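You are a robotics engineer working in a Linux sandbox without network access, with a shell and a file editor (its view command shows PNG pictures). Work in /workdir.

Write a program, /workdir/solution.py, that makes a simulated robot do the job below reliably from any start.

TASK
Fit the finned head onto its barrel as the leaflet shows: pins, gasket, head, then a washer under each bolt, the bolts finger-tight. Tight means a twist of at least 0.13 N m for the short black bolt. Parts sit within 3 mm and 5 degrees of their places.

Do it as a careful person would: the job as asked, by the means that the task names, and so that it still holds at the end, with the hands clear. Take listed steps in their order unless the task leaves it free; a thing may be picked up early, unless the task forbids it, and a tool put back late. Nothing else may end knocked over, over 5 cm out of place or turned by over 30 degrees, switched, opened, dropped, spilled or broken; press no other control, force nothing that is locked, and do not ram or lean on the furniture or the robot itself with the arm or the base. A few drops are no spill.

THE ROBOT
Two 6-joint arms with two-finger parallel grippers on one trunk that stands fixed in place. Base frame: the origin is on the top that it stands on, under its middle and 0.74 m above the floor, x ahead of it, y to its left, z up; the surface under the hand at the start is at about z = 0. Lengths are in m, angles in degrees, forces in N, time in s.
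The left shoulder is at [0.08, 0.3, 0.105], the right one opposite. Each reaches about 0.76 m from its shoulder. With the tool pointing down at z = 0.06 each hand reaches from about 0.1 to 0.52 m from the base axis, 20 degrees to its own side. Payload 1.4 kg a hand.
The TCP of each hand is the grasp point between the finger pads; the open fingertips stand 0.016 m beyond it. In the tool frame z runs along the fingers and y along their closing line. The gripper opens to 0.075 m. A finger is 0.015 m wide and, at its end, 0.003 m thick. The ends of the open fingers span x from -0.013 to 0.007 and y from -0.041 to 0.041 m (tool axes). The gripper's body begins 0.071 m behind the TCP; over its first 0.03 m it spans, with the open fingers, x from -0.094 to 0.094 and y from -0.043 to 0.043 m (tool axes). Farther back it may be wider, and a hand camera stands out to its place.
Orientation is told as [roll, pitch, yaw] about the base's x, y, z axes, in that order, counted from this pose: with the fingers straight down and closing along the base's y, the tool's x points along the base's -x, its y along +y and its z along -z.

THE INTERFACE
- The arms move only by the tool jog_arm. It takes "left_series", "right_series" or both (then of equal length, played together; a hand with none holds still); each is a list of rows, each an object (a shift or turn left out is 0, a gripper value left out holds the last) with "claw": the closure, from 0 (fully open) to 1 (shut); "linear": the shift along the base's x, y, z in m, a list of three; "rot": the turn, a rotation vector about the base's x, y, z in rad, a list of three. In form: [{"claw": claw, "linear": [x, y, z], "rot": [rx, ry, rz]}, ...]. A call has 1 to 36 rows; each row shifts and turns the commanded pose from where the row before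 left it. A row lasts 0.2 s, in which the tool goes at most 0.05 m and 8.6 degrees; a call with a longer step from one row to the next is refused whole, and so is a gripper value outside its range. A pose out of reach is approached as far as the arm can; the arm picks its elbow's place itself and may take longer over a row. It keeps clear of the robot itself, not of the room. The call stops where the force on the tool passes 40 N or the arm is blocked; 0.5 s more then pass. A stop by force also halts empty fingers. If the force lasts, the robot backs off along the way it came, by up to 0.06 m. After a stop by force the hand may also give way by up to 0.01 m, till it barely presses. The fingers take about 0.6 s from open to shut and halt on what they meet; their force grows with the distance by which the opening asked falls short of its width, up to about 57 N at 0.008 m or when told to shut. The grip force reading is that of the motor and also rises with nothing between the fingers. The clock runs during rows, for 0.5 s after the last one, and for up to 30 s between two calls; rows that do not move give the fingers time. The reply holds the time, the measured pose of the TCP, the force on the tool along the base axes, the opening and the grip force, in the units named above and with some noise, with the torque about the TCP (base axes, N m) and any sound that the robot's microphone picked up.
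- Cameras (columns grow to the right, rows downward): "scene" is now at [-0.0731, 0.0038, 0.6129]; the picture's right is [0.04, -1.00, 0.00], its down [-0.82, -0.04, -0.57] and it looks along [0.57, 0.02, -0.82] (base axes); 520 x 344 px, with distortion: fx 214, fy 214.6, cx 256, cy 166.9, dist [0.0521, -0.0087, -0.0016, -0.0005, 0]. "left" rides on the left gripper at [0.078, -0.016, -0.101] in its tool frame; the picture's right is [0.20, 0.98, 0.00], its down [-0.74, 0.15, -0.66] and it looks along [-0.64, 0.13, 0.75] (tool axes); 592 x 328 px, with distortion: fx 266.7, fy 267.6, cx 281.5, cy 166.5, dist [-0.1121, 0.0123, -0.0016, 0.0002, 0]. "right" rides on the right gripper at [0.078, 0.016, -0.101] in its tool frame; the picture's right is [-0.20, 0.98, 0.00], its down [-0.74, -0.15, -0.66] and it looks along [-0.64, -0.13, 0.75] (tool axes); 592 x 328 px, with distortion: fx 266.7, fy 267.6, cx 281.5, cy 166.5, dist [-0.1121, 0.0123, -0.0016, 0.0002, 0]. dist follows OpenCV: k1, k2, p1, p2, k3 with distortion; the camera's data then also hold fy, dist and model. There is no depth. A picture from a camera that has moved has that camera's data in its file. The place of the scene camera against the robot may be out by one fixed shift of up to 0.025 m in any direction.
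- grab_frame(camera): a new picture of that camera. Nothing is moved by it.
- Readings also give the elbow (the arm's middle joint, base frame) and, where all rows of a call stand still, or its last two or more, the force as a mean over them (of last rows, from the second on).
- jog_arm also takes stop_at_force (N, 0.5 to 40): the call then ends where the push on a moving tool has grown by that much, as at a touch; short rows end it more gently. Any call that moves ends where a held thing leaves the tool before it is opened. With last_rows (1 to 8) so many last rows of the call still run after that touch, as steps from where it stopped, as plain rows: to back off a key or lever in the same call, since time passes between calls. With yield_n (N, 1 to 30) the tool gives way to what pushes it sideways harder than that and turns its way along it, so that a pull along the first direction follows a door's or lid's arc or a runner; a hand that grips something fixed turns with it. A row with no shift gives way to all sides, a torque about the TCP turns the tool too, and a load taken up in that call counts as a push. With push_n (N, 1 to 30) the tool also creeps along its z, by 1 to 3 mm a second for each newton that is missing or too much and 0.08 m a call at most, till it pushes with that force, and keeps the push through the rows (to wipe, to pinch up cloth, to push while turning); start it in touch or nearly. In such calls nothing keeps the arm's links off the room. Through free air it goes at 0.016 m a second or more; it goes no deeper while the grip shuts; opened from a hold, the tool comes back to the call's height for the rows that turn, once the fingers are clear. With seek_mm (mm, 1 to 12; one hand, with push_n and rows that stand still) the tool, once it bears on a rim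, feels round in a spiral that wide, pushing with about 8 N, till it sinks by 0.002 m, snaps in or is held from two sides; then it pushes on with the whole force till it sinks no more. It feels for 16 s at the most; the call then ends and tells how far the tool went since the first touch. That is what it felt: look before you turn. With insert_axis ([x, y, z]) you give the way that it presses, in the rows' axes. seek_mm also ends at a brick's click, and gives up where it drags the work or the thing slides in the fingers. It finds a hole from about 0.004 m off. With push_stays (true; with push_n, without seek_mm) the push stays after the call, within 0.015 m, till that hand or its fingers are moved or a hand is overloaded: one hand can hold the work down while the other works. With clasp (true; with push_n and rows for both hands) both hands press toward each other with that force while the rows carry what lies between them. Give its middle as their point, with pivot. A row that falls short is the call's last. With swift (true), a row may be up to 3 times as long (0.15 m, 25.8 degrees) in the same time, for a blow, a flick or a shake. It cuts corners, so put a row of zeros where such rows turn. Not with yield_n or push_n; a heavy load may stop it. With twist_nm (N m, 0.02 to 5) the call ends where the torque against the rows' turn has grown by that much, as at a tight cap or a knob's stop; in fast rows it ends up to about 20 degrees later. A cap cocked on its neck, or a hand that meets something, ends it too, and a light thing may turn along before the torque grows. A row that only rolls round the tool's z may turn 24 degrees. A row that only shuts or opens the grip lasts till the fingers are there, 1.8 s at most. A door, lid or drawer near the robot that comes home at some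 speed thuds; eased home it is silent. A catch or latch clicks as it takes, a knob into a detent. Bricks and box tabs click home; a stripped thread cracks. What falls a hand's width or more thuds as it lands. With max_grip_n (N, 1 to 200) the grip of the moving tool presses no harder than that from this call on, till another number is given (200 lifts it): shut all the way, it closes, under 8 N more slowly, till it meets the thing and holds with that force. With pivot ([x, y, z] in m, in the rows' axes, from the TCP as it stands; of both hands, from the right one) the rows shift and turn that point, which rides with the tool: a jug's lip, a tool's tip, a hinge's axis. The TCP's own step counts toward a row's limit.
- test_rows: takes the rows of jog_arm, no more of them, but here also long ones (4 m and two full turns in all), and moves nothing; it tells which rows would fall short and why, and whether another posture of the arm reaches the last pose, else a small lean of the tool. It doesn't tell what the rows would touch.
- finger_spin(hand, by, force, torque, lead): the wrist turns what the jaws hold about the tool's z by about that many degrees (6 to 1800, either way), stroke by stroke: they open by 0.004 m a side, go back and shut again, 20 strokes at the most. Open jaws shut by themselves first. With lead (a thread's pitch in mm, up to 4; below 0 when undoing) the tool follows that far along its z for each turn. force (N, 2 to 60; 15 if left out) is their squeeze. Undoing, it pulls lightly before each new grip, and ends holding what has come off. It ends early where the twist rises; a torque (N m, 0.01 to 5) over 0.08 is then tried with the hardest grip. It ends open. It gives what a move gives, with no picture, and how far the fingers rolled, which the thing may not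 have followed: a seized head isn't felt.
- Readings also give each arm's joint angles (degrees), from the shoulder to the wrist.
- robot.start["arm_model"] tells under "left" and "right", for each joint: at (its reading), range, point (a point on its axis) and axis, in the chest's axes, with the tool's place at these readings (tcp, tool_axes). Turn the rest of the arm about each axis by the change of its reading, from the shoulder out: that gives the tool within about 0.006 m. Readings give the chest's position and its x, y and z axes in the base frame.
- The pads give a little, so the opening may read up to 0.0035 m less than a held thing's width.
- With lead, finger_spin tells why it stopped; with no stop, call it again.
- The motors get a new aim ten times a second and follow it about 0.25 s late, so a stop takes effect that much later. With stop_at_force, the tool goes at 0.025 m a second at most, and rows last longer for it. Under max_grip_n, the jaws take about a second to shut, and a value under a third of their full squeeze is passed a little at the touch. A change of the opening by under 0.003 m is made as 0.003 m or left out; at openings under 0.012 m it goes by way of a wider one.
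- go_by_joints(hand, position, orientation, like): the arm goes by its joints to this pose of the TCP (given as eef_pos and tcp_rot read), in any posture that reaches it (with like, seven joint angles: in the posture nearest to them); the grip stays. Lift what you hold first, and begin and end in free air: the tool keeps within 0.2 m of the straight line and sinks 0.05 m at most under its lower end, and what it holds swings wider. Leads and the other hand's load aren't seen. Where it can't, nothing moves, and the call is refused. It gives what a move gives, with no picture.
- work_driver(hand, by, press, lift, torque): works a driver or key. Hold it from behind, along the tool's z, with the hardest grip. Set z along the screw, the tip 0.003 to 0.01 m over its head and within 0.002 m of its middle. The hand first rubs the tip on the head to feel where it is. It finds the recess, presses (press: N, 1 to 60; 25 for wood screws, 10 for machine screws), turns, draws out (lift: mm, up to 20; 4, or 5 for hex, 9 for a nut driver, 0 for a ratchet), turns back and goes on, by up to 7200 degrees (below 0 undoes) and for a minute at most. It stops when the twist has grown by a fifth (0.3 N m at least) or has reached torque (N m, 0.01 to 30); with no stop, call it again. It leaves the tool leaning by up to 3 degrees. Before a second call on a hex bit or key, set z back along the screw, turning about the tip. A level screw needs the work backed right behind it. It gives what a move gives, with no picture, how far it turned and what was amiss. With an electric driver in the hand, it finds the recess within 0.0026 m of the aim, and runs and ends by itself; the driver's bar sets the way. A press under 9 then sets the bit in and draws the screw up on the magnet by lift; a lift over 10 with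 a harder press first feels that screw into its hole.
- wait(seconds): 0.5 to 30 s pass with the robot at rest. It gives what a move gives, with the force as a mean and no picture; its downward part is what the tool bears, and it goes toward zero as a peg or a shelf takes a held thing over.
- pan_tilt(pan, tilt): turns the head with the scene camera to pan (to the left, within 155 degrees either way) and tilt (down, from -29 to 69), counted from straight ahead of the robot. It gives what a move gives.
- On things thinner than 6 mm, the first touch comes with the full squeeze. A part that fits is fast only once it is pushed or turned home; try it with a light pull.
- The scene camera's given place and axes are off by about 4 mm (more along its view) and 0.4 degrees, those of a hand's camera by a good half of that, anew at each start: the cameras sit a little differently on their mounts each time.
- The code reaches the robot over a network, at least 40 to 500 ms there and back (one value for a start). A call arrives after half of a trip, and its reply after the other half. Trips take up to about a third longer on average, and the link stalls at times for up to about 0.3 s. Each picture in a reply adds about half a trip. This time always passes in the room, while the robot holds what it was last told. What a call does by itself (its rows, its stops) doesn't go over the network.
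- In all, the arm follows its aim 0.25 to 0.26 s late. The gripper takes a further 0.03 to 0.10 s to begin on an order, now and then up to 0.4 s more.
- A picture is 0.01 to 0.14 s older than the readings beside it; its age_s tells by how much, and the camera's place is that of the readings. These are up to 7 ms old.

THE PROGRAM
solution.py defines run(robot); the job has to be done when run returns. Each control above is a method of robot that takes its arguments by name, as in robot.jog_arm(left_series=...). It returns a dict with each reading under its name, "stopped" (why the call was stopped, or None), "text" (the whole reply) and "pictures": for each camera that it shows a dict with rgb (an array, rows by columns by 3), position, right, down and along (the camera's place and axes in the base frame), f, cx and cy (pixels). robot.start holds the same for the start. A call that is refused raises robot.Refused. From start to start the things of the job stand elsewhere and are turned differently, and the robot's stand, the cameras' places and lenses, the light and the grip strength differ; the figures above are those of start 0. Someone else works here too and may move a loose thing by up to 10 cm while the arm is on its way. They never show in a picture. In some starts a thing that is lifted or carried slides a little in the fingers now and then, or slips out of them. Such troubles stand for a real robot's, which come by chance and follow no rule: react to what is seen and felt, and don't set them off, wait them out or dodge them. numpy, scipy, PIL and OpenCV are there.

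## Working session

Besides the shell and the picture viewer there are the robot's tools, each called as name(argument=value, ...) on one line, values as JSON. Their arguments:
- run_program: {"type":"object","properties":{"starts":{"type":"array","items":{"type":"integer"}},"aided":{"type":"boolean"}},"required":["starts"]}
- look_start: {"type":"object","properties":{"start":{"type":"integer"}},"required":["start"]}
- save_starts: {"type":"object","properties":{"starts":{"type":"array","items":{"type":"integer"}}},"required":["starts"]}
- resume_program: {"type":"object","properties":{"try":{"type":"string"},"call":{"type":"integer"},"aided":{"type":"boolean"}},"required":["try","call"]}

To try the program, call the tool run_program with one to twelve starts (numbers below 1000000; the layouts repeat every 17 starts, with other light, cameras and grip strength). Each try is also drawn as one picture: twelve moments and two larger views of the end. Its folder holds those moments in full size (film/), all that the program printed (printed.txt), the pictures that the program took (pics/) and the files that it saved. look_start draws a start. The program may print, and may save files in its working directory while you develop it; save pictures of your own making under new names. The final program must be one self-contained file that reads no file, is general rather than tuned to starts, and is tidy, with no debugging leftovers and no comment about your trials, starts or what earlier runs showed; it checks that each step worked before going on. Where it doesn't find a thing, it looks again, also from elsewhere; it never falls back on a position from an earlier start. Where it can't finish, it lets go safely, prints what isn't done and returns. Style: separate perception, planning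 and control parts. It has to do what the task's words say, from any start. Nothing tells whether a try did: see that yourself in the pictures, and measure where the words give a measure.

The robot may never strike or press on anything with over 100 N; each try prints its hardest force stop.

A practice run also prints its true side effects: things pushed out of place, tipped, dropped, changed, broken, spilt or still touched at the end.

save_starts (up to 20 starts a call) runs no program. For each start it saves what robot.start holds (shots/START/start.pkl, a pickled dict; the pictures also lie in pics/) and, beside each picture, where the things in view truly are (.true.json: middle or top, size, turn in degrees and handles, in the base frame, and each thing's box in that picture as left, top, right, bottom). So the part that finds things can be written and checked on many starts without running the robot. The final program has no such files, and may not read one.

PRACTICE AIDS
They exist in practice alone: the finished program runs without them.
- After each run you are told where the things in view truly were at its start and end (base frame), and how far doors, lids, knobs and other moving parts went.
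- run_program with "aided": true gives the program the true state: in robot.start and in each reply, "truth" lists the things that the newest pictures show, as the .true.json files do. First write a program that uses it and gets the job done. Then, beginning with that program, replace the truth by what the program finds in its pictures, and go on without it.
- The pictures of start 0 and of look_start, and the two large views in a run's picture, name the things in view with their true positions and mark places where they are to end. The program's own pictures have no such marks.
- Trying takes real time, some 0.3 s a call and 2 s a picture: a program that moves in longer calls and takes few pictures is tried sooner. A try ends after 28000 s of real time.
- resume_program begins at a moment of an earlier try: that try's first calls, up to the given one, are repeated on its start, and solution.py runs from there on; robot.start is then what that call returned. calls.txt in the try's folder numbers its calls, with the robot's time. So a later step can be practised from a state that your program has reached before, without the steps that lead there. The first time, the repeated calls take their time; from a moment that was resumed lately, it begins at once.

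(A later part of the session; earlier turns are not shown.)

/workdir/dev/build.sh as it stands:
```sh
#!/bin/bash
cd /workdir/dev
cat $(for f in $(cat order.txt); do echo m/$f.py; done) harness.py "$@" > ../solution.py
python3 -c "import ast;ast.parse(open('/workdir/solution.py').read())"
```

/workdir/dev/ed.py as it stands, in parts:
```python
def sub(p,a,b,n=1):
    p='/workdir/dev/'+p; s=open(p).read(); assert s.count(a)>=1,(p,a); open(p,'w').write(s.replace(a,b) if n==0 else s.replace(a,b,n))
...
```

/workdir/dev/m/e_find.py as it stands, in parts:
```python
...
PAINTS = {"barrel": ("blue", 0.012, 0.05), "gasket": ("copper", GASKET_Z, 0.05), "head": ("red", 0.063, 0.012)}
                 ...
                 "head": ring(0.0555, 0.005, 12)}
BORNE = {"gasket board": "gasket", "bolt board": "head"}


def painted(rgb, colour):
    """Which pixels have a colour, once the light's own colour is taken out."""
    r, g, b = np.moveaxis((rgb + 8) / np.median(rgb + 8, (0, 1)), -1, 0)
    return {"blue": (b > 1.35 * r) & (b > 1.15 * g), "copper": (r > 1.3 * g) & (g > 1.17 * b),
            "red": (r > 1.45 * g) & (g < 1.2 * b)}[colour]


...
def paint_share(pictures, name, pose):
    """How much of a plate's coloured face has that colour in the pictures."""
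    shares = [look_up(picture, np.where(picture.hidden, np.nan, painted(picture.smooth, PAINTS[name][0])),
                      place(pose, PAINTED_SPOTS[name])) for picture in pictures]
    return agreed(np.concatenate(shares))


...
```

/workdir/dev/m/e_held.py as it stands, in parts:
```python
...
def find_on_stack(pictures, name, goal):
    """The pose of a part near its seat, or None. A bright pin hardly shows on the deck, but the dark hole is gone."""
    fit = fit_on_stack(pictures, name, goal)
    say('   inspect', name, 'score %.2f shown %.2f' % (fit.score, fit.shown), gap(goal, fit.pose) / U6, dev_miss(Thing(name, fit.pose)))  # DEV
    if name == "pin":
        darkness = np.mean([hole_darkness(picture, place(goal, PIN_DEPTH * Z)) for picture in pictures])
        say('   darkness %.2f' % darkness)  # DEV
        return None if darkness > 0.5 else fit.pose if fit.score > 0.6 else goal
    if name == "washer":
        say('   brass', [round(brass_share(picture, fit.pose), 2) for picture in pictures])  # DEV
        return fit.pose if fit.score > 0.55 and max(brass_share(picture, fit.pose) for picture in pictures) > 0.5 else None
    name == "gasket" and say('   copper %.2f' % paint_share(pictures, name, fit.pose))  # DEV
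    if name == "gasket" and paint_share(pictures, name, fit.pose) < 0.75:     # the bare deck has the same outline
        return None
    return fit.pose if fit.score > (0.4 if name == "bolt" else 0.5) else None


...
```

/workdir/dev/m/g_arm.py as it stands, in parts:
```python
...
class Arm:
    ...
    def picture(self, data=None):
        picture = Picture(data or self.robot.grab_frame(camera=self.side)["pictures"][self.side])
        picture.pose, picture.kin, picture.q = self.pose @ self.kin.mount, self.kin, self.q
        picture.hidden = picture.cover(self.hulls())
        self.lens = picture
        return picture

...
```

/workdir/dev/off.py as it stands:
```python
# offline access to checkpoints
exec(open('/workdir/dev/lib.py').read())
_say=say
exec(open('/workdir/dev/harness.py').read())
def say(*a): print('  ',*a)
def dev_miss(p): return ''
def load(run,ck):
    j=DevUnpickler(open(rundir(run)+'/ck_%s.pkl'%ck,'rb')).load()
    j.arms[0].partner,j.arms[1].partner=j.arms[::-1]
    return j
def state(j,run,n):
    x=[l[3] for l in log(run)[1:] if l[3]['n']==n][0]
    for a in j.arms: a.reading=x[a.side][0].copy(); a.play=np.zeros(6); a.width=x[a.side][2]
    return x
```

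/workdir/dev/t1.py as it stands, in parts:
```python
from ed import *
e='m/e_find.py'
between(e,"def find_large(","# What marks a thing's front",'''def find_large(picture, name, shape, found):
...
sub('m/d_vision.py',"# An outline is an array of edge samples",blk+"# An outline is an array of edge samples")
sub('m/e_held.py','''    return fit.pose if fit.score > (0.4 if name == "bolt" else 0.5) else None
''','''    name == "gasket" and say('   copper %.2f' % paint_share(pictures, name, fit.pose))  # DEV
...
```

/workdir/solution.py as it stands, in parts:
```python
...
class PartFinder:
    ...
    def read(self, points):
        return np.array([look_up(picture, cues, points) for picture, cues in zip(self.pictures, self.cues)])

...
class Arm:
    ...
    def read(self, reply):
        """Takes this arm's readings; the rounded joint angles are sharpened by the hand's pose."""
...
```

```bash
cd /workdir/dev; python3 - <<'EOF'
from ed import *
sub('m/e_find.py','''def painted(rgb, colour):
    """Which pixels have a colour, once the light's own colour is taken out."""
    r, g, b = np.moveaxis((rgb + 8) / np.median(rgb + 8, (0, 1)), -1, 0)
''','''def painted(rgb, colour, boost=1):
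    """Which pixels have a colour, once the light's own colour is taken out; a boost lets blurred ones pass."""
    r, g, b = np.moveaxis((rgb + 8) / np.median(rgb + 8, (0, 1)), -1, 0) ** boost
''',1)
sub('m/e_find.py','''painted(picture.smooth, PAINTS[name][0])),''','''painted(picture.smooth, PAINTS[name][0], PAINT_BOOST[name])),''',1)
sub('m/e_find.py','''BORNE = {''','''PAINT_BOOST = {"gasket": 2, "head": 1}
BORNE = {''',1)
sub('m/e_held.py','''fit.pose) < 0.75:''','''fit.pose) < 0.7:''',1)
EOF
cat x16.py; cat harness.py | sed -n 1,200p
```

```text
def body(j):
    DEV['max_calls'] = 520; DEV['allow'] = 6
    DEV['rng'] = np.random.default_rng(int(j.robot.start['left_eef_pos'][2] * 1e4 + j.robot.start['right_eef_pos'][2] * 1e8))
    DEV['drops'] = ['gasket', 'head']
    try:
        j.look_at_hands(); j.persist(j.survey); checkpoint(j, 's0'); dev_steps(j, 0, 4)
    except (Trouble, Failure) as e: say('GAVE UP', e)
    j.persist(j.clear_hands)


def run(robot): dev_run(robot, Job, body)


# ================================================================ dev harness
import sys, pickle, time, traceback
np.set_printoptions(precision=2, suppress=True, linewidth=220)
U6 = spread(1, 1)


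class Logged:
    def __init__(s, robot, n0=0):
        s.__dict__.update(robot=robot, start=robot.start, Refused=robot.Refused, n=n0, truth=robot.start.get('truth'), t=0, job=None, f=open('log.pkl', 'wb'))
        pickle.dump(('start', {}, robot.start, {}), s.f)

    def __getattr__(s, name):
        if name.startswith('__'): raise AttributeError(name)
        def call(**k):
            s.n += 1
            DEV['calls'] = DEV.get('calls', 0) + 1; assert DEV['calls'] < DEV.get('max_calls', 1400), 'too many calls'
            extra = {'n': s.n}
            if s.job is not None:
                for a in s.job.arms: extra[a.side] = (a.q.copy(), a.kin.flaws.copy(), a.width, a.aim.copy())
                extra['things'] = [(t.name, t.pose.copy(), [(p.name, p.pose.copy()) for p in t.fitted]) for t in s.job.bench.things]
            cut = name == 'jog_arm' and dev_drop(s.job, k)
            r = getattr(s.robot, name)(**k)
            if cut:
                pickle.dump((name, k, r, extra), s.f); s.n += 1; extra = dict(extra, n=s.n)
                k = {cut: [{'claw': 1.0}] * 4}; r = dict(s.robot.jog_arm(**k), stopped='INJECTED: the held thing left the tool')
            pickle.dump((name, k, r, extra), s.f); s.f.flush()
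            if r.get('truth'): s.truth = r['truth']
            s.t = r.get('time_s', s.t)
            if r.get('stopped'): print('   [stop]', s.n, name, r['stopped'])
            return r
        return call

    def __reduce__(s): return (int, (s.n,))


DEV = {}
def tr(name): return [o for o in DEV['robot'].truth or [] if name in o['name'] and 'yaw' in o]
def say(*a): print('[%d %.0fs c%.0f]' % (DEV['robot'].n, DEV['robot'].t, time.process_time()), *a, flush=True)


class DevPickler(pickle.Pickler):
    def persistent_id(s, o):
        if isinstance(o, type) and globals().get(o.__name__) is o: return o.__name__


class DevUnpickler(pickle.Unpickler):
    def persistent_load(s, name): return globals()[name]


def checkpoint(job, name):
    job.arms[0].note(job.robot.wait(seconds=0.5))
    job.dev_truth = job.robot.truth
    DevPickler(open('ck_%s.pkl' % name, 'wb')).dump(job); say('CHECKPOINT', name, 'call', job.robot.n)


def dev_run(robot, make, body, resume=None):
    sys.stdout = open('out.txt', 'w'); t0 = time.time()
    if resume:
        job = DevUnpickler(open(resume, 'rb')).load(); lr = DEV['robot'] = Logged(robot, job.robot); job.robot = lr
        lr.truth = lr.truth or job.dev_truth
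        for a in job.arms: a.robot = lr
        job.arms[0].partner, job.arms[1].partner = job.arms[::-1]; job.__dict__.setdefault('turned', [0] * 4); job.__dict__.setdefault('tried', {}); job.__dict__.setdefault('doubts_barrel', False); job.posts = {}
        for n in ('pin', 'washer', 'bolt'): job.last_seen.setdefault(n, job.bench['gasket board' if n == 'pin' else 'bolt board'].pose[:3, 3])
        for a in job.arms: a.__dict__.setdefault('is_shut', False); a.__dict__.setdefault('kicked', np.zeros((2, 6), bool))
    else:
        lr = DEV['robot'] = Logged(robot); job = make(lr)
    lr.job = job
    try: body(job)
    except Exception: traceback.print_exc(file=sys.stdout)
    say('end; real %.0f s' % (time.time() - t0))


DEVN = {'pin': 'locating pin', 'washer': 'thick washer', 'bolt': 'short black bolt', 'head': 'finned cylinder head', 'gasket': 'copper head gasket'}
def dev_miss(part):
    """believed minus true, in mm, with the barrel's own offset taken out"""
    r = DEV['robot']; T = [o for o in r.truth or [] if 'yaw' in o]
    for o in T:
        if o['name'] == 'finned cylinder barrel': DEV['barrel'] = o
    C = [o for o in T if o['name'] == DEVN[part.name]]
    if not C or 'barrel' not in DEV: return ''
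    b = DEV['barrel']; W = upright(*b['centre'][:2], DECK_Z, b['yaw']); B = r.job.bench['barrel'].pose
    mid = place(part.pose, {'gasket': (0, -.011, -.001), 'head': (0, 0, .028)}[part.name]) if part.name in FRONTS else part.middle
    mid = place(W @ inv(B), mid) if norm((mid - B[:3, 3])[:2]) < 0.08 else mid + (W - B)[:3, 3]
    o = min(C, key=lambda o: norm(o['centre'] - mid))
    return '{vs true %s tilt %s}' % (((mid - o['centre']) * 1e3).round(1), o['tilt'])


def dev_retry(trace=False):
    if isinstance(sys.exc_info()[1], AssertionError): raise
    if not isinstance(sys.exc_info()[1], Trouble): traceback.print_exc(file=sys.stdout)
    if trace: print('   at', [(f.name, f.lineno) for f in traceback.extract_tb(sys.exc_info()[2])])
    DEV['retries'] = DEV.get('retries', 0) + 1
    assert DEV['retries'] <= DEV.get('allow', 4), 'too many retries'


def dev_drop(job, k):
    """opens the hand on the way, to practise the recovery"""
    key = next(x for x in k if x.endswith('_series')); arm = job and job.arms[key[0] == 'r']
    if not arm or not arm.part or arm.part.name not in DEV.get('drops', []): return
    way = np.cumsum([norm(r.get('linear', [0, 0])[:2]) for r in k[key]])
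    if way[-1] < 0.07 or DEV['rng'].random() > DEV.get('p', 1): return
    DEV['drops'].remove(arm.part.name)
    i = int(np.searchsorted(way, way[-1] * DEV['rng'].uniform(0.15, 0.98)))
    k[key] = [dict(r) for r in k[key][:i + 3]]; k[key][i]['claw'] = max(0.0, 1 - (arm.width + 0.02) / 0.075)
    say('INJECT drop', arm.part.name, 'share %.2f' % (way[i] / way[-1]))
    return key


def dev_fault(name):
    if name in DEV.get('faults', []):
        DEV['faults'].remove(name); raise Trouble('INJECTED fault with ' + name)


STEPS = [(n, k) for n in ('pin', 'gasket', 'head', 'washer', 'bolt') for k in range(len(SEATS[n]))] + [('spin', k) for k in (0, 2, 1, 3)]
def dev_steps(j, first=0, last=99):
    for i, (n, k) in list(enumerate(STEPS))[first:last]:
        say('=====', i, n, k)
        if n == 'spin': j.persist(j.tighten, k, tries=5)
        else: j.persist(j.fit_part, n, k, tries=10)
        checkpoint(j, 's%d' % (i + 1))
```

```bash
cd /workdir/dev; cat lib.py off.py | head -120; grep -h "aslant" ../runs/048_start*/out.txt | head -30
```

```text
import pickle,time,sys,glob,json
for f in open('/workdir/dev/order.txt').read().split(): exec(compile(open(f'/workdir/dev/m/{f}.py').read(),f'/workdir/dev/m/{f}.py','exec'))
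np.set_printoptions(precision=2,suppress=True,linewidth=220); U6=spread(1,1)
def wrap(angle, period=360.0): return (angle + period / 2) % period - period / 2
def rundir(run): return glob.glob(f'/workdir/runs/{run}*')[0]
def log(run):
    f=open(rundir(run)+'/log.pkl','rb'); out=[]
    try:
        while True: out.append(pickle.load(f))
    except EOFError: pass
    return out[0] if isinstance(out[0],list) else out
def shots(run,cam=None):
    out=[]
    for name,k,r,x in log(run):
        if name=='grab_frame' and (cam is None or k['camera']==cam):
            c=k['camera']; p=Picture(r['pictures'][c]); p.n=x['n']; p.cam=c; p.truth=r.get('truth'); p.x=x
            if c in x:
                p.kin=Kinematics(c); p.kin.set_flaws(x[c][1]); p.q=x[c][0]; p.w=x[c][2]; p.tool=p.kin.true(p.q); p.pose=p.tool@p.kin.mount
                p.hidden=p.cover([place(p.tool,h) for h in hand_hulls(p.w)])
            out.append(p)
    return out
def save(f,im): cv2.imwrite(f if '/' in f else '/workdir/v/'+f,im[...,::-1] if im.ndim==3 else im)
def grid(ims,cols):
    ims=list(ims); h=max(i.shape[0] for i in ims); w=max(i.shape[1] for i in ims)
    ims=[np.pad(i,((0,h-i.shape[0]),(0,w-i.shape[1]),(0,0))) for i in ims]
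    while len(ims)%cols: ims.append(np.zeros_like(ims[0]))
    return np.vstack([np.hstack(ims[i:i+cols]) for i in range(0,len(ims),cols)])
def crop(p,centre,half=50,sc=4,pts=(),gamma=1,label=None,flip=True):
    c=np.rint(p.pixels(np.array(centre)) if len(centre)==3 else centre).astype(int); hx,hy=np.broadcast_to(half,2)
    im=cv2.warpAffine(p.rgb,np.array([[sc,0,(hx-c[0]+.5)*sc-.5],[0,sc,(hy-c[1]+.5)*sc-.5]],float),(int(2*hx*sc),int(2*hy*sc)),flags=cv2.INTER_CUBIC)
    if gamma!=1: im=(255*(im/255.)**gamma).astype(np.uint8)
    for P,col in zip(pts,[(0,255,0),(255,0,255),(0,255,255),(255,255,0)]*3):
        if len(P)==0: continue
        uv=p.pixels(np.array(P)[:,:3]) if np.shape(P)[1]>2 else np.array(P)
        for u,v in (uv-c+[hx+.5,hy+.5])*sc-.5:
            if abs(u)<1e4 and abs(v)<1e4: cv2.circle(im,(int(round(u)),int(round(v))),1 if sc>=4 else 0,col,-1)
    if flip and getattr(p,'cam','')!='scene': im=im[::-1,::-1].copy()
    cv2.putText(im,str(label if label is not None else getattr(p,'n','')),(3,14),0,0.5,(255,0,0),1)
    return im
def outl(p,pose,shape): return carried(pose,shape(place(inv(pose),p.pose[:3,3])))
def motion(run,n0=0,n1=10**9,side=None):
    for name,k,r,x in log(run)[1:]:
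        if n0<=x['n']<=n1 and 'time_s' in r and name!='grab_frame':
            for s in ([side] if side else [a for a in ('left','right') if a+'_series' in k or k.get('hand')==a]):
                print(x['n'],name,r['time_s'],s,np.array(r[s+'_eef_pos'])*1000,r[s+'_tcp_rot'],'F',r[s+'_wrist_force'],'w',r[s+'_gripper_width'],r[s+'_gripper_force'],r['stopped'] or '')
def ortho(p,z,x0,x1,y0,y1,res=0.0004,gamma=0.6,lines=True):
    ys,xs=np.meshgrid(np.arange(y1,y0,-res),np.arange(x1,x0,-res))
    uv=p.pixels(np.stack([xs,ys,0*xs+z],-1)).astype(np.float32)
    im=cv2.remap(p.rgb,uv[...,0],uv[...,1],cv2.INTER_CUBIC); im=(255*(im/255.)**gamma).astype(np.uint8)
    if not lines: return im
    for x in np.arange(np.ceil(x0*100)+1,x1*100):
        v=int(round((x1-x/100)/res)); im[v:v+1,::4]=(255,0,0); cv2.putText(im,str(int(x*10)),(0,v),0,0.3,(255,0,0),1)
    for y in np.arange(np.ceil(y0*100)+1,y1*100):
        u=int(round((y1-y/100)/res)); im[::4,u:u+1]=(255,0,0)
        if y%2==0: cv2.putText(im,str(int(y*10)),(u-12,10),0,0.3,(0,0,255),1)
    return im
def things(s):
    out={}
    for c in ('scene','left','right'):
        d=json.load(open(f'/workdir/shots/{s}/pics/000_{c}.true.json')); d=d if isinstance(d,list) else d['things']
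        for o in d:
            if 'yaw' in o: out[(o['name'],tuple(o['centre']))]=o
    return list(out.values())
def reg(p,pose,shape,lee=spread(3,.6)):
    f=track([p],pose,shape,lee); p.pose=pose@inv(f.pose)@p.pose; return f
def start(s):
    d=pickle.load(open(f'/workdir/shots/{s}/start.pkl','rb')); p=Picture(d['pictures']['scene']); p.cam='scene'; p.truth=things(s); p.n=s; return p
def one(truth,n): return [o for o in truth if o['name']==n and 'yaw' in o]

def alltruth(run):
    T={}
    for name,k,r,x in log(run):
        for o in r.get('truth') or []:
            if 'yaw' in o: T[o['name'],tuple(o['centre'])]=o
    return list(T.values())
NAMES={'barrel':('finned cylinder barrel',.09),'gasket':('copper head gasket',.024),'head':('finned cylinder head',.008),'gasket board':('gasket board',0),'bolt board':('bolt board',0),'leaflet':('leaflet',0)}
def truepose(T,n):
    o=one(T,NAMES[n][0])[0]; return upright(*o['centre'][:2],NAMES[n][1],o['yaw'])@shift(0,.011*(n=='gasket'),0)
SURV=['024_start20']+['025_start%d'%s for s in (21,32,33,30,29,24,27,25)]
def truebench(T):
    b=Bench(); b.things=[Thing(n,truepose(T,n)) for n in NAMES if one(T,NAMES[n][0])]; return b
def survey(run):
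    """hand pictures with final calibration; bench as believed; truth"""
    L=log(run); x=L[-1][3]; T=alltruth(run); b=Bench(); b.things=[Thing(n,P) for n,P,_ in x['things']]; out=[]
    for p in shots(run):
        if p.cam!='scene' and p.n>12:
            p.kin.set_flaws(x[p.cam][1]); p.pose=p.kin.true(p.q)@p.kin.mount; out.append(p)
    return out,b,T
VERB=[0]
def say(*a):
    if VERB[0]: print(*a)
def replay(run):
    L=log(run); R=type('R',(),{'start':L[0][2]}); w=Workplace(R); pics={'left':[],'right':[]}; A={a.side:a for a in w.arms}
    for a in w.arms: w.calibration.see_fingers(a.kin,a.picture(R.start['pictures'][a.side]),a.width)
    for p in shots(run):
        if p.cam=='scene': w.scene=p; continue
        a=A[p.cam]; p.kin=a.kin; p.pose=a.kin.true(p.q)@a.kin.mount; a.lens=p; a.reading=PARKED.copy(); a.play=np.zeros(6); a.width=p.w
        if p.n<=12:
            if p.w>.07: w.calibration.see_fingers(a.kin,p,p.w)
            continue
        if not w.bench.things: w.bench.things=[Thing(n,P) for n,P,_ in p.x['things']]
        k=len(pics[p.cam]); b=w.bench['barrel']; w.sight(p,[b])
        for t in w.bench.things:
            if not w.calibration.count(thing=t): t.pose=shift(*(b.pose-b.first_pose)[:3,3])@t.first_pose
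        if k: w.sight(p,w.bench.all(*LANDMARKS[1:]))
        pics[p.cam].append(p)
    for p in pics['left']+pics['right']: p.pose=p.kin.true(p.q)@p.kin.mount
    return w,pics,alltruth(run)
def loadsv(s):
    th,ps,T=pickle.load(open('/workdir/dev/sv_%s.pkl'%s,'rb')); b=Bench(); b.things=[Thing(*t) for t in th]; P=[]
    for d in ps: p=Picture.__new__(Picture); p.__dict__.update(d); p.smooth=cv2.GaussianBlur(p.rgb.astype(np.float32),(0,0),0.7); P.append(p)
    return b,P,T
TN={'pin':'locating pin','washer':'thick washer','bolt':'short black bolt'}
SV=[20,21,32,33,30,29,24,27,25]
def bench_at(p):
    b=Bench()
    for n,P,F in p.x['things']:
        t=Thing(n,P); t.fitted=[Thing(*f) for f in F]; b.things.append(t)
    return b
SV=[20,21,32,33,30,29,24,27,25,35,36,37,38,39,40,41,42,43,44,46,47]
[135 257s c26]    aslant 0.80 0.94 tilt 0.3 [396.25 338.79  24.1 ] {vs true [22.7  0.1  0. ] tilt 0}
[184 358s c37]    aslant 0.83 0.90 tilt 0.2 [ 299.47 -124.65    8.3 ] {vs true [-0.4 -0.1  0.2] tilt 0}
[132 294s c29]    aslant 0.79 0.79 tilt 0.3 [383.44 210.69  24.36] {vs true [21.5 -8.4  0.2] tilt 0}
[155 341s c33]    aslant 0.80 0.92 tilt 3.3 [386.21 208.64  23.95] {vs true [21.5 -8.4 -0.3] tilt 3}
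[222 476s c43]    aslant 0.88 0.95 tilt 0.3 [ 325.29 -206.25    7.72] {vs true [-0.4 -0.2 -0.4] tilt 0}
[127 272s c28]    aslant 0.81 0.83 tilt 0.0 [358.26 316.28  24.64] {vs true [19.   0.3  0.7] tilt 0}
[183 398s c37]    aslant 0.48 0.35 tilt 13.6 [630.73 -58.12  72.81] {vs true [287.9  64.4  64.1] tilt 152}
[241 520s c46]    aslant 0.30 0.71 tilt 12.9 [ 539.82 -155.06   22.57] {vs true [194.6 -27.8  13.9] tilt 152}
[260 565s c49]    aslant 0.37 0.68 tilt 15.3 [627.75 -57.35  72.  ] {vs true [285.7  66.2  63. ] tilt 152}
[170 362s c36]    aslant 0.38 0.48 tilt 31.4 [429.39  60.73 -40.94] {vs true [341.1 134.7 -45.2] tilt 149}
[192 418s c39]    aslant 0.32 0.83 tilt 23.3 [ 390.19 -126.27  -11.43] {vs true [298.5 -53.6 -13.9] tilt 149}
[213 463s c42]    aslant 0.23 0.61 tilt 7.7 [ 467.2  -140.06   21.12] {vs true [361.7 -64.8  20.7] tilt 149}
[234 516s c45]    aslant 0.41 0.84 tilt 34.8 [ 419.69 -116.93  -32.98] {vs true [332.9 -44.  -38.1] tilt 149}
[255 567s c49]    aslant 0.25 0.79 tilt 9.8 [ 513.97 -118.23   15.78] {vs true [406.6 -47.   15.2] tilt 149}
[270 600s c51]    aslant 0.50 0.18 tilt 18.0 [ 543.24 -183.42   58.51] {vs true [ 441.5 -119.4   57. ] tilt 149}
[163 394s c45]    aslant 0.25 0.70 tilt 25.2 [ 452.27 -148.11  -18.4 ] {vs true [284.5 -78.9 -22.1] tilt 154}
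[178 425s c47]    aslant 0.29 0.70 tilt 9.8 [536.82   3.36  23.51] {vs true [362.   71.7  22.1] tilt 154}
[193 455s c49]    aslant 0.26 0.69 tilt 17.4 [ 454.65 -161.61   -6.19] {vs true [283.4 -94.3  -8.5] tilt 154}
[208 487s c51]    aslant 0.37 0.14 tilt 8.7 [539.98  -3.5   24.21] {vs true [363.7  67.1  22.9] tilt 154}
[223 520s c53]    aslant 0.34 0.51 tilt 30.1 [ 449.34 -161.    -20.55] {vs true [283.7 -94.2 -25.3] tilt 154}
[157 383s c37]    aslant 0.82 0.80 tilt 3.6 [341.97 -67.81  12.5 ] {vs true [0.6 1.4 1.4] tilt 3}
[156 333s c36]    aslant 0.30 0.64 tilt 27.4 [ 487.26 -160.71  -13.54] {vs true [195.9 -68.2 -49.8] tilt 36}
[171 368s c40]    aslant 0.37 0.73 tilt 24.0 [307.63 -82.12  28.05] {vs true [ 3.4 -1.  -7.5] tilt 36}
[177 386s c44]    aslant 0.32 0.93 tilt 10.3 [307.98 -84.4   17.41] {vs true [  1.2   3.8 -16.2] tilt 36}
[183 400s c47]    aslant 0.31 0.76 tilt 9.9 [306.26 -84.01  18.06] {vs true [  1.2   3.8 -15.5] tilt 36}
[189 415s c50]    aslant 0.49 0.70 tilt 29.4 [304.   -76.94  34.29] {vs true [-0.4  1.8 -2.4] tilt 36}
[195 436s c54]    aslant 0.28 0.90 tilt 12.7 [301.46 -82.73  21.6 ] {vs true [ -0.8   4.  -12.2] tilt 36}
[210 467s c57]    aslant 0.47 0.80 tilt 29.4 [304.21 -77.25  35.37] {vs true [-0.1  1.5 -1.3] tilt 36}
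[216 482s c61]    aslant 0.34 0.67 tilt 12.7 [305.6  -83.11  22.57] {vs true [  1.3   3.3 -11.2] tilt 36}
[223 502s c64]    aslant 0.34 0.69 tilt 21.6 [294.68 -76.12  23.19] {vs true [ -5.1   7.1 -11.9] tilt 36}
```

```bash
cd /workdir/dev; sed -i "s/DEV\['drops'\] = \['gasket', 'head'\]/DEV['drops'] = ['gasket']/; s/dev_steps(j, 0, 4)/dev_steps(j, 0, 3)/; s/DEV\['max_calls'\] = 520/DEV['max_calls'] = 400/" x16.py; ./build.sh x16.py; python3 -c "import ast;ast.parse(open('../solution.py').read())"
```

```text
(no output)
```

run_program(starts=[102,105,106,107,108,109,110,111,112,113], aided=true)

```text
start 102: the program ran to its end; ended at 381 s after 199 calls; force stops 0; side effects: none; picture: runs/049_start102/film.png
truly, at the start (base frame, m): finned cylinder barrel middle [0.321, 0.064, 0.045], turned -163.0 degrees; locating pin middle [0.311, 0.442, 0.012], turned -25.0 degrees; locating pin middle [0.44, 0.215, 0.02], turned 163.0 degrees; copper head gasket middle [0.379, 0.336, 0.023], turned -89.0 degrees; finned cylinder head middle [0.279, -0.151, 0.036], turned 166.0 degrees; thick washer middle [0.313, -0.247, 0.018], turned -90.0 degrees; thick washer middle [0.313, -0.297, 0.018], turned -90.0 degrees; thick washer middle [0.373, -0.247, 0.018], turned -90.0 degrees; thick washer middle [0.373, -0.297, 0.018], turned -90.0 degrees; short black bolt middle [0.443, -0.116, 0.037], turned -90.0 degrees; short black bolt middle [0.443, -0.166, 0.037], turned -90.0 degrees; short black bolt middle [0.425, -0.31, 0.016], turned 56.0 degrees; short black bolt middle [0.54, -0.212, 0.008], turned 44.0 degrees; gasket board middle [0.378, 0.301, 0.011], turned -89.0 degrees; bolt board middle [0.368, -0.191, 0.019], turned -90.0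 degrees; leaflet middle [0.609, 0.106, 0.133], turned -89.0 degrees
truly, at the end (base frame, m): finned cylinder barrel middle [0.321, 0.064, 0.045], turned -163.0 degrees; locating pin middle [0.277, 0.059, 0.09], turned -97.0 degrees; locating pin middle [0.36, 0.085, 0.09], turned 137.0 degrees; copper head gasket middle [0.318, 0.075, 0.091], turned -163.0 degrees; finned cylinder head middle [0.279, -0.151, 0.036], turned 166.0 degrees; thick washer middle [0.313, -0.247, 0.018], turned -90.0 degrees; thick washer middle [0.313, -0.297, 0.018], turned -90.0 degrees; thick washer middle [0.373, -0.247, 0.018], turned -90.0 degrees; thick washer middle [0.373, -0.297, 0.018], turned -90.0 degrees; short black bolt middle [0.443, -0.116, 0.037], turned -90.0 degrees; short black bolt middle [0.443, -0.166, 0.037], turned -90.0 degrees; short black bolt middle [0.425, -0.31, 0.016], turned 56.0 degrees; short black bolt middle [0.54, -0.212, 0.008], turned 44.0 degrees; gasket board middle [0.378, 0.301, 0.011], turned -89.0 degrees; white wiping cloth middle [0.304, -0.623, 0.018], its own corners [[0.345, -0.707, 0.001], [0.268, -0.67, 0.001], [0.257, -0.623, 0.001], [0.34, -0.493, 0.001]], 30% lying open; bolt board middle [0.368, -0.191, 0.019], turned -90.0 degrees

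start 105: the program ran to its end; ended at 411 s after 176 calls; force stops 0; side effects: none; picture: runs/049_start105/film.png
truly, at the start (base frame, m): finned cylinder barrel middle [0.218, 0.115, 0.045], turned 164.0 degrees; locating pin middle [0.334, 0.435, 0.02], turned -13.0 degrees; locating pin middle [0.349, 0.483, 0.012], turned 41.0 degrees; copper head gasket middle [0.255, 0.375, 0.023], turned -83.0 degrees; finned cylinder head middle [0.216, -0.082, 0.036], turned -2.0 degrees; thick washer middle [0.213, -0.197, 0.018], turned -90.0 degrees; thick washer middle [0.213, -0.247, 0.018], turned -90.0 degrees; thick washer middle [0.273, -0.197, 0.018], turned -90.0 degrees; thick washer middle [0.273, -0.247, 0.018], turned -90.0 degrees; short black bolt middle [0.363, -0.039, 0.016], turned 115.0 degrees; short black bolt middle [0.306, -0.189, 0.02], turned 65.0 degrees; short black bolt middle [0.303, -0.096, 0.016], turned 50.0 degrees; short black bolt middle [0.343, -0.261, 0.016], turned 153.0 degrees; gasket board middle [0.258, 0.34, 0.011], turned -83.0 degrees; bolt board middle [0.268, -0.141, 0.019], turned -90.0 degrees; leaflet middle [0.511, 0.01, 0.133], turned -88.0 degrees
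truly, at the end (base frame, m): finned cylinder barrel middle [0.218, 0.115, 0.045], turned 164.0 degrees; locating pin middle [0.261, 0.111, 0.09], turned -86.0 degrees; locating pin middle [0.179, 0.134, 0.09], turned -43.0 degrees; copper head gasket middle [0.267, 0.2, 0.052], turned -161.0 degrees; finned cylinder head middle [0.216, -0.082, 0.036], turned -2.0 degrees; thick washer middle [0.213, -0.197, 0.018], turned -90.0 degrees; thick washer middle [0.213, -0.247, 0.018], turned -90.0 degrees; thick washer middle [0.273, -0.197, 0.018], turned -90.0 degrees; thick washer middle [0.273, -0.247, 0.018], turned -90.0 degrees; short black bolt middle [0.363, -0.039, 0.016], turned 115.0 degrees; short black bolt middle [0.306, -0.189, 0.02], turned 65.0 degrees; short black bolt middle [0.303, -0.096, 0.016], turned 50.0 degrees; short black bolt middle [0.343, -0.261, 0.016], turned 153.0 degrees; gasket board middle [0.258, 0.34, 0.011], turned -83.0 degrees; white wiping cloth middle [0.204, -0.573, 0.018], its own corners [[0.245, -0.657, 0.001], [0.168, -0.62, 0.001], [0.157, -0.573, 0.001], [0.24, -0.443, 0.001]], 30% lying open; leaflet middle [0.511, 0.01, 0.133], turned -88.0 degrees

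start 106: the program ran to its end; ended at 435 s after 193 calls; force stops 0; side effects: none; picture: runs/049_start106/film.png
truly, at the start (base frame, m): finned cylinder barrel middle [0.34, 0.033, 0.045], turned -178.0 degrees; locating pin middle [0.385, 0.194, 0.013], turned -76.0 degrees; locating pin middle [0.391, 0.311, 0.02], turned -80.0 degrees; copper head gasket middle [0.296, 0.286, 0.023], turned -76.0 degrees; finned cylinder head middle [0.264, -0.157, 0.036], turned 32.0 degrees; thick washer middle [0.26, -0.277, 0.018], turned -91.0 degrees; thick washer middle [0.259, -0.327, 0.018], turned -91.0 degrees; thick washer middle [0.32, -0.278, 0.018], turned -91.0 degrees; thick washer middle [0.319, -0.328, 0.018], turned -91.0 degrees; short black bolt middle [0.392, -0.148, 0.037], turned -91.0 degrees; short black bolt middle [0.365, -0.323, 0.016], turned 105.0 degrees; short black bolt middle [0.286, -0.388, 0.008], turned -32.0 degrees; short black bolt middle [0.363, -0.241, 0.016], turned 80.0 degrees; bolt board middle [0.316, -0.222, 0.019], turned -91.0 degrees; gasket board middle [0.304, 0.252, 0.011], turned -76.0 degrees; leaflet middle [0.569, -0.024, 0.133], turned -94.0 degrees
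truly, at the end (base frame, m):

start 107: the program ran to its end; ended at 469 s after 197 calls; force stops 0; side effects: none; picture: runs/049_start107/film.png
truly, at the start (base frame, m): finned cylinder barrel middle [0.316, 0.07, 0.045], turned -106.0 degrees; locating pin middle [0.292, 0.267, 0.02], turned -162.0 degrees; locating pin middle [0.434, 0.343, 0.02], turned 176.0 degrees; copper head gasket middle [0.331, 0.375, 0.023], turned -82.0 degrees; finned cylinder head middle [0.313, -0.145, 0.036], turned -94.0 degrees; thick washer middle [0.313, -0.247, 0.018], turned -90.0 degrees; thick washer middle [0.313, -0.297, 0.018], turned -90.0 degrees; thick washer middle [0.373, -0.247, 0.018], turned -90.0 degrees; thick washer middle [0.373, -0.297, 0.018], turned -90.0 degrees; short black bolt middle [0.413, -0.096, 0.016], turned 60.0 degrees; short black bolt middle [0.443, -0.166, 0.037], turned -90.0 degrees; short black bolt middle [0.443, -0.216, 0.037], turned -90.0 degrees; short black bolt middle [0.428, -0.326, 0.013], turned -49.0 degrees; gasket board middle [0.335, 0.34, 0.011], turned -82.0 degrees; bolt board middle [0.368, -0.191, 0.019], turned -90.0 degrees; leaflet middle [0.629, 0.031, 0.133], turned -90.0 degrees
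truly, at the end (base frame, m): finned cylinder barrel middle [0.316, 0.07, 0.045], turned -106.0 degrees; locating pin middle [0.297, 0.03, 0.09], turned 163.0 degrees; copper head gasket middle [0.306, 0.073, 0.091], turned -106.0 degrees; finned cylinder head middle [0.313, -0.145, 0.036], turned -94.0 degrees; thick washer middle [0.313, -0.247, 0.018], turned -90.0 degrees; thick washer middle [0.313, -0.297, 0.018], turned -90.0 degrees; thick washer middle [0.373, -0.247, 0.018], turned -90.0 degrees; thick washer middle [0.373, -0.297, 0.018], turned -90.0 degrees; short black bolt middle [0.413, -0.096, 0.016], turned 60.0 degrees; short black bolt middle [0.443, -0.166, 0.037], turned -90.0 degrees; short black bolt middle [0.443, -0.216, 0.037], turned -90.0 degrees; short black bolt middle [0.428, -0.326, 0.013], turned -49.0 degrees; gasket board middle [0.335, 0.341, 0.011], turned -82.0 degrees; white wiping cloth middle [0.304, -0.623, 0.018], its own corners [[0.345, -0.707, 0.001], [0.268, -0.67, 0.001], [0.257, -0.623, 0.001], [0.34, -0.493, 0.001]], 30% lying open; bolt board middle [0.368, -0.191, 0.019], turned -90.0 degrees; orange wiping cloth middle [0.065, -0.596, 0.015], its own corners [[0.021, -0.717, 0.01], [0.059, -0.639, 0.001], [0.13, -0.493, 0.001], [0.16, -0.615, 0.001]], 32% lying open

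start 108: the program ran to its end; ended at 341 s after 164 calls; force stops 0; side effects: none; picture: runs/049_start108/film.png
truly, at the start (base frame, m): finned cylinder barrel middle [0.358, 0.019, 0.045], turned -90.0 degrees; locating pin middle [0.31, 0.172, 0.02], turned 119.0 degrees; locating pin middle [0.378, 0.196, 0.02], turned 69.0 degrees; copper head gasket middle [0.367, 0.279, 0.023], turned -81.0 degrees; finned cylinder head middle [0.277, -0.178, 0.036], turned 123.0 degrees; thick washer middle [0.313, -0.297, 0.018], turned -90.0 degrees; thick washer middle [0.313, -0.347, 0.018], turned -90.0 degrees; thick washer middle [0.373, -0.297, 0.018], turned -90.0 degrees; thick washer middle [0.373, -0.347, 0.018], turned -90.0 degrees; short black bolt middle [0.443, -0.166, 0.037], turned -90.0 degrees; short black bolt middle [0.443, -0.216, 0.037], turned -90.0 degrees; short black bolt middle [0.431, -0.366, 0.016], turned -52.0 degrees; short black bolt middle [0.419, -0.3, 0.016], turned 3.0 degrees; gasket board middle [0.371, 0.244, 0.011], turned -81.0 degrees; bolt board middle [0.368, -0.241, 0.019], turned -90.0 degrees; leaflet middle [0.625, -0.025, 0.133], turned -91.0 degrees
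truly, at the end (base frame, m): finned cylinder barrel middle [0.358, 0.019, 0.045], turned -90.0 degrees; locating pin middle [0.35, 0.062, 0.09], turned 108.0 degrees; locating pin middle [0.35, -0.024, 0.09], turned 70.0 degrees; copper head gasket middle [0.346, 0.019, 0.091], turned -90.0 degrees; finned cylinder head middle [0.277, -0.178, 0.036], turned 123.0 degrees; thick washer middle [0.313, -0.297, 0.018], turned -90.0 degrees; thick washer middle [0.313, -0.347, 0.018], turned -90.0 degrees; thick washer middle [0.373, -0.297, 0.018], turned -90.0 degrees; thick washer middle [0.373, -0.347, 0.018], turned -90.0 degrees; short black bolt middle [0.443, -0.166, 0.037], turned -90.0 degrees; short black bolt middle [0.443, -0.216, 0.037], turned -90.0 degrees; short black bolt middle [0.431, -0.366, 0.016], turned -52.0 degrees; short black bolt middle [0.419, -0.3, 0.016], turned 3.0 degrees; gasket board middle [0.371, 0.244, 0.011], turned -81.0 degrees; bolt board middle [0.368, -0.241, 0.019], turned -90.0 degrees; white wiping cloth middle [0.304, -0.673, 0.018], its own corners [[0.345, -0.757, 0.001], [0.268, -0.72, 0.001], [0.257, -0.673, 0.001], [0.34, -0.543, 0.001]], 30% lying open

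start 109: the program ran to its end; ended at 369 s after 170 calls; force stops 0; side effects: none; picture: runs/049_start109/film.png
truly, at the start (base frame, m): finned cylinder barrel middle [0.277, 0.073, 0.045], turned 18.0 degrees; locating pin middle [0.185, 0.234, 0.02], turned 34.0 degrees; locating pin middle [0.328, 0.415, 0.012], turned -12.0 degrees; copper head gasket middle [0.269, 0.339, 0.023], turned -90.0 degrees; finned cylinder head middle [0.187, -0.126, 0.036], turned 117.0 degrees; thick washer middle [0.213, -0.247, 0.018], turned -90.0 degrees; thick washer middle [0.213, -0.297, 0.018], turned -90.0 degrees; thick washer middle [0.273, -0.247, 0.018], turned -90.0 degrees; thick washer middle [0.273, -0.297, 0.018], turned -90.0 degrees; short black bolt middle [0.308, -0.094, 0.016], turned 76.0 degrees; short black bolt middle [0.404, -0.102, 0.008], turned 161.0 degrees; short black bolt middle [0.343, -0.216, 0.037], turned -90.0 degrees; short black bolt middle [0.264, -0.346, 0.008], turned -44.0 degrees; gasket board middle [0.268, 0.304, 0.011], turned -90.0 degrees; bolt board middle [0.268, -0.191, 0.019], turned -90.0 degrees; leaflet middle [0.521, 0.027, 0.133], turned -87.0 degrees
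truly, at the end (base frame, m): finned cylinder barrel middle [0.277, 0.073, 0.045], turned 18.0 degrees; locating pin middle [0.239, 0.052, 0.09], turned -29.0 degrees; locating pin middle [0.32, 0.079, 0.09], turned -53.0 degrees; copper head gasket middle [0.28, 0.063, 0.091], turned 18.0 degrees; finned cylinder head middle [0.187, -0.126, 0.036], turned 117.0 degrees; thick washer middle [0.213, -0.247, 0.018], turned -90.0 degrees; thick washer middle [0.213, -0.297, 0.018], turned -90.0 degrees; thick washer middle [0.273, -0.247, 0.018], turned -90.0 degrees; thick washer middle [0.273, -0.297, 0.018], turned -90.0 degrees; short black bolt middle [0.308, -0.094, 0.016], turned 76.0 degrees; short black bolt middle [0.404, -0.102, 0.008], turned 161.0 degrees; short black bolt middle [0.343, -0.216, 0.037], turned -90.0 degrees; short black bolt middle [0.264, -0.346, 0.008], turned -44.0 degrees; gasket board middle [0.268, 0.304, 0.011], turned -90.0 degrees; bolt board middle [0.268, -0.191, 0.019], turned -90.0 degrees; white wiping cloth middle [0.204, -0.623, 0.018], its own corners [[0.245, -0.707, 0.001], [0.168, -0.67, 0.001], [0.157, -0.623, 0.001], [0.24, -0.493, 0.001]], 30% lying open

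start 110: the program ran to its end; ended at 478 s after 193 calls; force stops 0; side effects: none; picture: runs/049_start110/film.png
truly, at the start (base frame, m): finned cylinder barrel middle [0.243, 0.057, 0.045], turned 97.0 degrees; locating pin middle [0.35, 0.293, 0.02], turned 136.0 degrees; copper head gasket middle [0.272, 0.341, 0.023], turned -95.0 degrees; finned cylinder head middle [0.223, -0.151, 0.036], turned -162.0 degrees; thick washer middle [0.213, -0.247, 0.018], turned -90.0 degrees; thick washer middle [0.213, -0.297, 0.018], turned -90.0 degrees; thick washer middle [0.273, -0.247, 0.018], turned -90.0 degrees; thick washer middle [0.273, -0.297, 0.018], turned -90.0 degrees; short black bolt middle [0.343, -0.116, 0.037], turned -90.0 degrees; short black bolt middle [0.343, -0.166, 0.037], turned -90.0 degrees; short black bolt middle [0.249, -0.343, 0.013], turned -104.0 degrees; short black bolt middle [0.341, -0.31, 0.016], turned -179.0 degrees; gasket board middle [0.268, 0.306, 0.011], turned -95.0 degrees; bolt board middle [0.268, -0.191, 0.019], turned -90.0 degrees; leaflet middle [0.533, 0.106, 0.133], turned -91.0 degrees; white wiping cloth middle [0.204, -0.623, 0.018], its own corners [[0.245, -0.707, 0.001], [0.168, -0.67, 0.001], [0.157, -0.623, 0.001], [0.24, -0.493, 0.001]], 30% lying open
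truly, at the end (base frame, m): finned cylinder barrel middle [0.243, 0.057, 0.045], turned 97.0 degrees; locating pin middle [0.246, 0.101, 0.09], turned 87.0 degrees; locating pin middle [0.257, 0.015, 0.09], turned 93.0 degrees; copper head gasket middle [0.254, 0.059, 0.091], turned 97.0 degrees; finned cylinder head middle [0.223, -0.151, 0.036], turned -162.0 degrees; thick washer middle [0.213, -0.247, 0.018], turned -90.0 degrees; thick washer middle [0.213, -0.297, 0.018], turned -90.0 degrees; thick washer middle [0.273, -0.247, 0.018], turned -90.0 degrees; thick washer middle [0.273, -0.297, 0.018], turned -90.0 degrees; short black bolt middle [0.343, -0.116, 0.037], turned -90.0 degrees; short black bolt middle [0.343, -0.166, 0.037], turned -90.0 degrees; short black bolt middle [0.249, -0.343, 0.013], turned -104.0 degrees; short black bolt middle [0.341, -0.31, 0.016], turned -179.0 degrees; gasket board middle [0.268, 0.306, 0.011], turned -95.0 degrees; white wiping cloth middle [0.204, -0.623, 0.018], its own corners [[0.245, -0.707, 0.001], [0.168, -0.67, 0.001], [0.157, -0.623, 0.001], [0.24, -0.493, 0.001]], 30% lying open; bolt board middle [0.268, -0.191, 0.019], turned -90.0 degrees

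start 111: the program ran to its end; ended at 408 s after 173 calls; force stops 0; side effects: none; picture: runs/049_start111/film.png
truly, at the start (base frame, m): finned cylinder barrel middle [0.289, 0.075, 0.045], turned 112.0 degrees; locating pin middle [0.347, 0.345, 0.02], turned 155.0 degrees; copper head gasket middle [0.26, 0.382, 0.023], turned -89.0 degrees; finned cylinder head middle [0.248, -0.136, 0.036], turned -90.0 degrees; thick washer middle [0.213, -0.247, 0.018], turned -90.0 degrees; thick washer middle [0.213, -0.297, 0.018], turned -90.0 degrees; thick washer middle [0.273, -0.247, 0.018], turned -90.0 degrees; thick washer middle [0.273, -0.297, 0.018], turned -90.0 degrees; short black bolt middle [0.343, -0.116, 0.037], turned -90.0 degrees; short black bolt middle [0.34, -0.34, 0.008], turned -117.0 degrees; short black bolt middle [0.343, -0.216, 0.037], turned -90.0 degrees; short black bolt middle [0.322, -0.297, 0.016], turned -141.0 degrees; gasket board middle [0.259, 0.347, 0.011], turned -89.0 degrees; bolt board middle [0.268, -0.191, 0.019], turned -90.0 degrees; leaflet middle [0.511, 0.012, 0.133], turned -87.0 degrees; white wiping cloth middle [0.204, -0.623, 0.018], its own corners [[0.245, -0.707, 0.001], [0.168, -0.67, 0.001], [0.157, -0.623, 0.001], [0.24, -0.493, 0.001]], 30% lying open
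truly, at the end (base frame, m): finned cylinder barrel middle [0.289, 0.075, 0.045], turned 112.0 degrees; locating pin middle [0.28, 0.118, 0.09], turned 107.0 degrees; copper head gasket middle [0.299, 0.079, 0.091], turned 112.0 degrees; finned cylinder head middle [0.248, -0.136, 0.036], turned -90.0 degrees; thick washer middle [0.213, -0.247, 0.018], turned -90.0 degrees; thick washer middle [0.213, -0.297, 0.018], turned -90.0 degrees; thick washer middle [0.273, -0.247, 0.018], turned -90.0 degrees; thick washer middle [0.273, -0.297, 0.018], turned -90.0 degrees; short black bolt middle [0.343, -0.116, 0.037], turned -90.0 degrees; short black bolt middle [0.34, -0.34, 0.008], turned -117.0 degrees; short black bolt middle [0.343, -0.216, 0.037], turned -90.0 degrees; short black bolt middle [0.322, -0.297, 0.016], turned -141.0 degrees; gasket board middle [0.259, 0.347, 0.011], turned -89.0 degrees; white wiping cloth middle [0.204, -0.623, 0.018], its own corners [[0.245, -0.707, 0.001], [0.168, -0.67, 0.001], [0.157, -0.623, 0.001], [0.24, -0.493, 0.001]], 30% lying open; bolt board middle [0.268, -0.191, 0.019], turned -90.0 degrees

start 112: the program ran to its end; ended at 502 s after 215 calls; force stops 0; side effects: none; picture: runs/049_start112/film.png
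truly, at the start (base frame, m): finned cylinder barrel middle [0.308, 0.069, 0.045], turned -90.0 degrees; locating pin middle [0.269, 0.257, 0.02], turned 30.0 degrees; locating pin middle [0.253, 0.279, 0.02], turned -128.0 degrees; copper head gasket middle [0.317, 0.382, 0.023], turned -80.0 degrees; finned cylinder head middle [0.231, -0.118, 0.036], turned -66.0 degrees; thick washer middle [0.263, -0.244, 0.018], turned -88.0 degrees; thick washer middle [0.264, -0.294, 0.018], turned -88.0 degrees; thick washer middle [0.322, -0.242, 0.018], turned -88.0 degrees; thick washer middle [0.324, -0.292, 0.018], turned -88.0 degrees; short black bolt middle [0.387, -0.32, 0.013], turned -144.0 degrees; short black bolt middle [0.39, -0.159, 0.037], turned -88.0 degrees; short black bolt middle [0.33, -0.141, 0.016], turned 160.0 degrees; short black bolt middle [0.28, -0.347, 0.008], turned -68.0 degrees; gasket board middle [0.322, 0.348, 0.011], turned -80.0 degrees; bolt board middle [0.316, -0.187, 0.019], turned -88.0 degrees; leaflet middle [0.542, -0.002, 0.133], turned -89.0 degrees
truly, at the end (base frame, m): finned cylinder barrel middle [0.308, 0.069, 0.045], turned -90.0 degrees; locating pin middle [0.3, 0.026, 0.09], turned -7.0 degrees; locating pin middle [0.3, 0.112, 0.09], turned -166.0 degrees; copper head gasket middle [0.33, 0.144, 0.051], turned -91.0 degrees; finned cylinder head middle [0.231, -0.118, 0.036], turned -66.0 degrees; thick washer middle [0.263, -0.244, 0.018], turned -88.0 degrees; thick washer middle [0.264, -0.294, 0.018], turned -88.0 degrees; thick washer middle [0.322, -0.242, 0.018], turned -88.0 degrees; thick washer middle [0.324, -0.292, 0.018], turned -88.0 degrees; short black bolt middle [0.387, -0.32, 0.013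], turned -144.0 degrees; short black bolt middle [0.39, -0.159, 0.037], turned -88.0 degrees; short black bolt middle [0.33, -0.141, 0.016], turned 160.0 degrees; short black bolt middle [0.28, -0.347, 0.008], turned -68.0 degrees; gasket board middle [0.322, 0.348, 0.011], turned -80.0 degrees; white wiping cloth middle [0.254, -0.623, 0.018], its own corners [[0.295, -0.707, 0.001], [0.218, -0.67, 0.001], [0.207, -0.623, 0.001], [0.29, -0.493, 0.001]], 30% lying open; bolt board middle [0.316, -0.187, 0.019], turned -88.0 degrees

start 113: the program ran to its end; ended at 683 s after 281 calls; force stops 0; side effects: none; picture: runs/049_start113/film.png
truly, at the start (base frame, m): finned cylinder barrel middle [0.293, 0.021, 0.045], turned 158.0 degrees; locating pin middle [0.274, 0.367, 0.012], turned 4.0 degrees; locating pin middle [0.381, 0.377, 0.012], turned -3.0 degrees; copper head gasket middle [0.309, 0.279, 0.023], turned -89.0 degrees; finned cylinder head middle [0.232, -0.185, 0.036], turned -114.0 degrees; thick washer middle [0.263, -0.297, 0.018], turned -90.0 degrees; thick washer middle [0.263, -0.347, 0.018], turned -90.0 degrees; thick washer middle [0.323, -0.297, 0.018], turned -90.0 degrees; thick washer middle [0.323, -0.347, 0.018], turned -90.0 degrees; short black bolt middle [0.393, -0.166, 0.037], turned -90.0 degrees; short black bolt middle [0.314, -0.401, 0.008], turned -4.0 degrees; short black bolt middle [0.337, -0.205, 0.016], turned 7.0 degrees; short black bolt middle [0.395, -0.349, 0.016], turned -169.0 degrees; bolt board middle [0.318, -0.241, 0.019], turned -90.0 degrees; gasket board middle [0.308, 0.244, 0.011], turned -89.0 degrees; leaflet middle [0.551, -0.054, 0.133], turned -93.0 degrees
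truly, at the end (base frame, m): finned cylinder barrel middle [0.293, 0.021, 0.045], turned 158.0 degrees; locating pin middle [0.256, 0.044, 0.09], turned -76.0 degrees; locating pin middle [0.336, 0.012, 0.09], turned 136.0 degrees; copper head gasket middle [0.298, 0.031, 0.091], turned -21.0 degrees; finned cylinder head middle [0.232, -0.185, 0.036], turned -114.0 degrees; thick washer middle [0.263, -0.297, 0.018], turned -90.0 degrees; thick washer middle [0.263, -0.347, 0.018], turned -90.0 degrees; thick washer middle [0.323, -0.297, 0.018], turned -90.0 degrees; thick washer middle [0.323, -0.347, 0.018], turned -90.0 degrees; short black bolt middle [0.393, -0.166, 0.037], turned -90.0 degrees; short black bolt middle [0.314, -0.401, 0.008], turned -4.0 degrees; short black bolt middle [0.337, -0.205, 0.016], turned 7.0 degrees; short black bolt middle [0.395, -0.349, 0.016], turned -169.0 degrees; bolt board middle [0.318, -0.241, 0.019], turned -90.0 degrees; gasket board middle [0.308, 0.244, 0.011], turned -89.0 degrees; white wiping cloth middle [0.254, -0.673, 0.018], its own corners [[0.295, -0.757, 0.001], [0.218, -0.72, 0.001], [0.207, -0.673, 0.001], [0.29, -0.543, 0.001]], 30% lying open
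```

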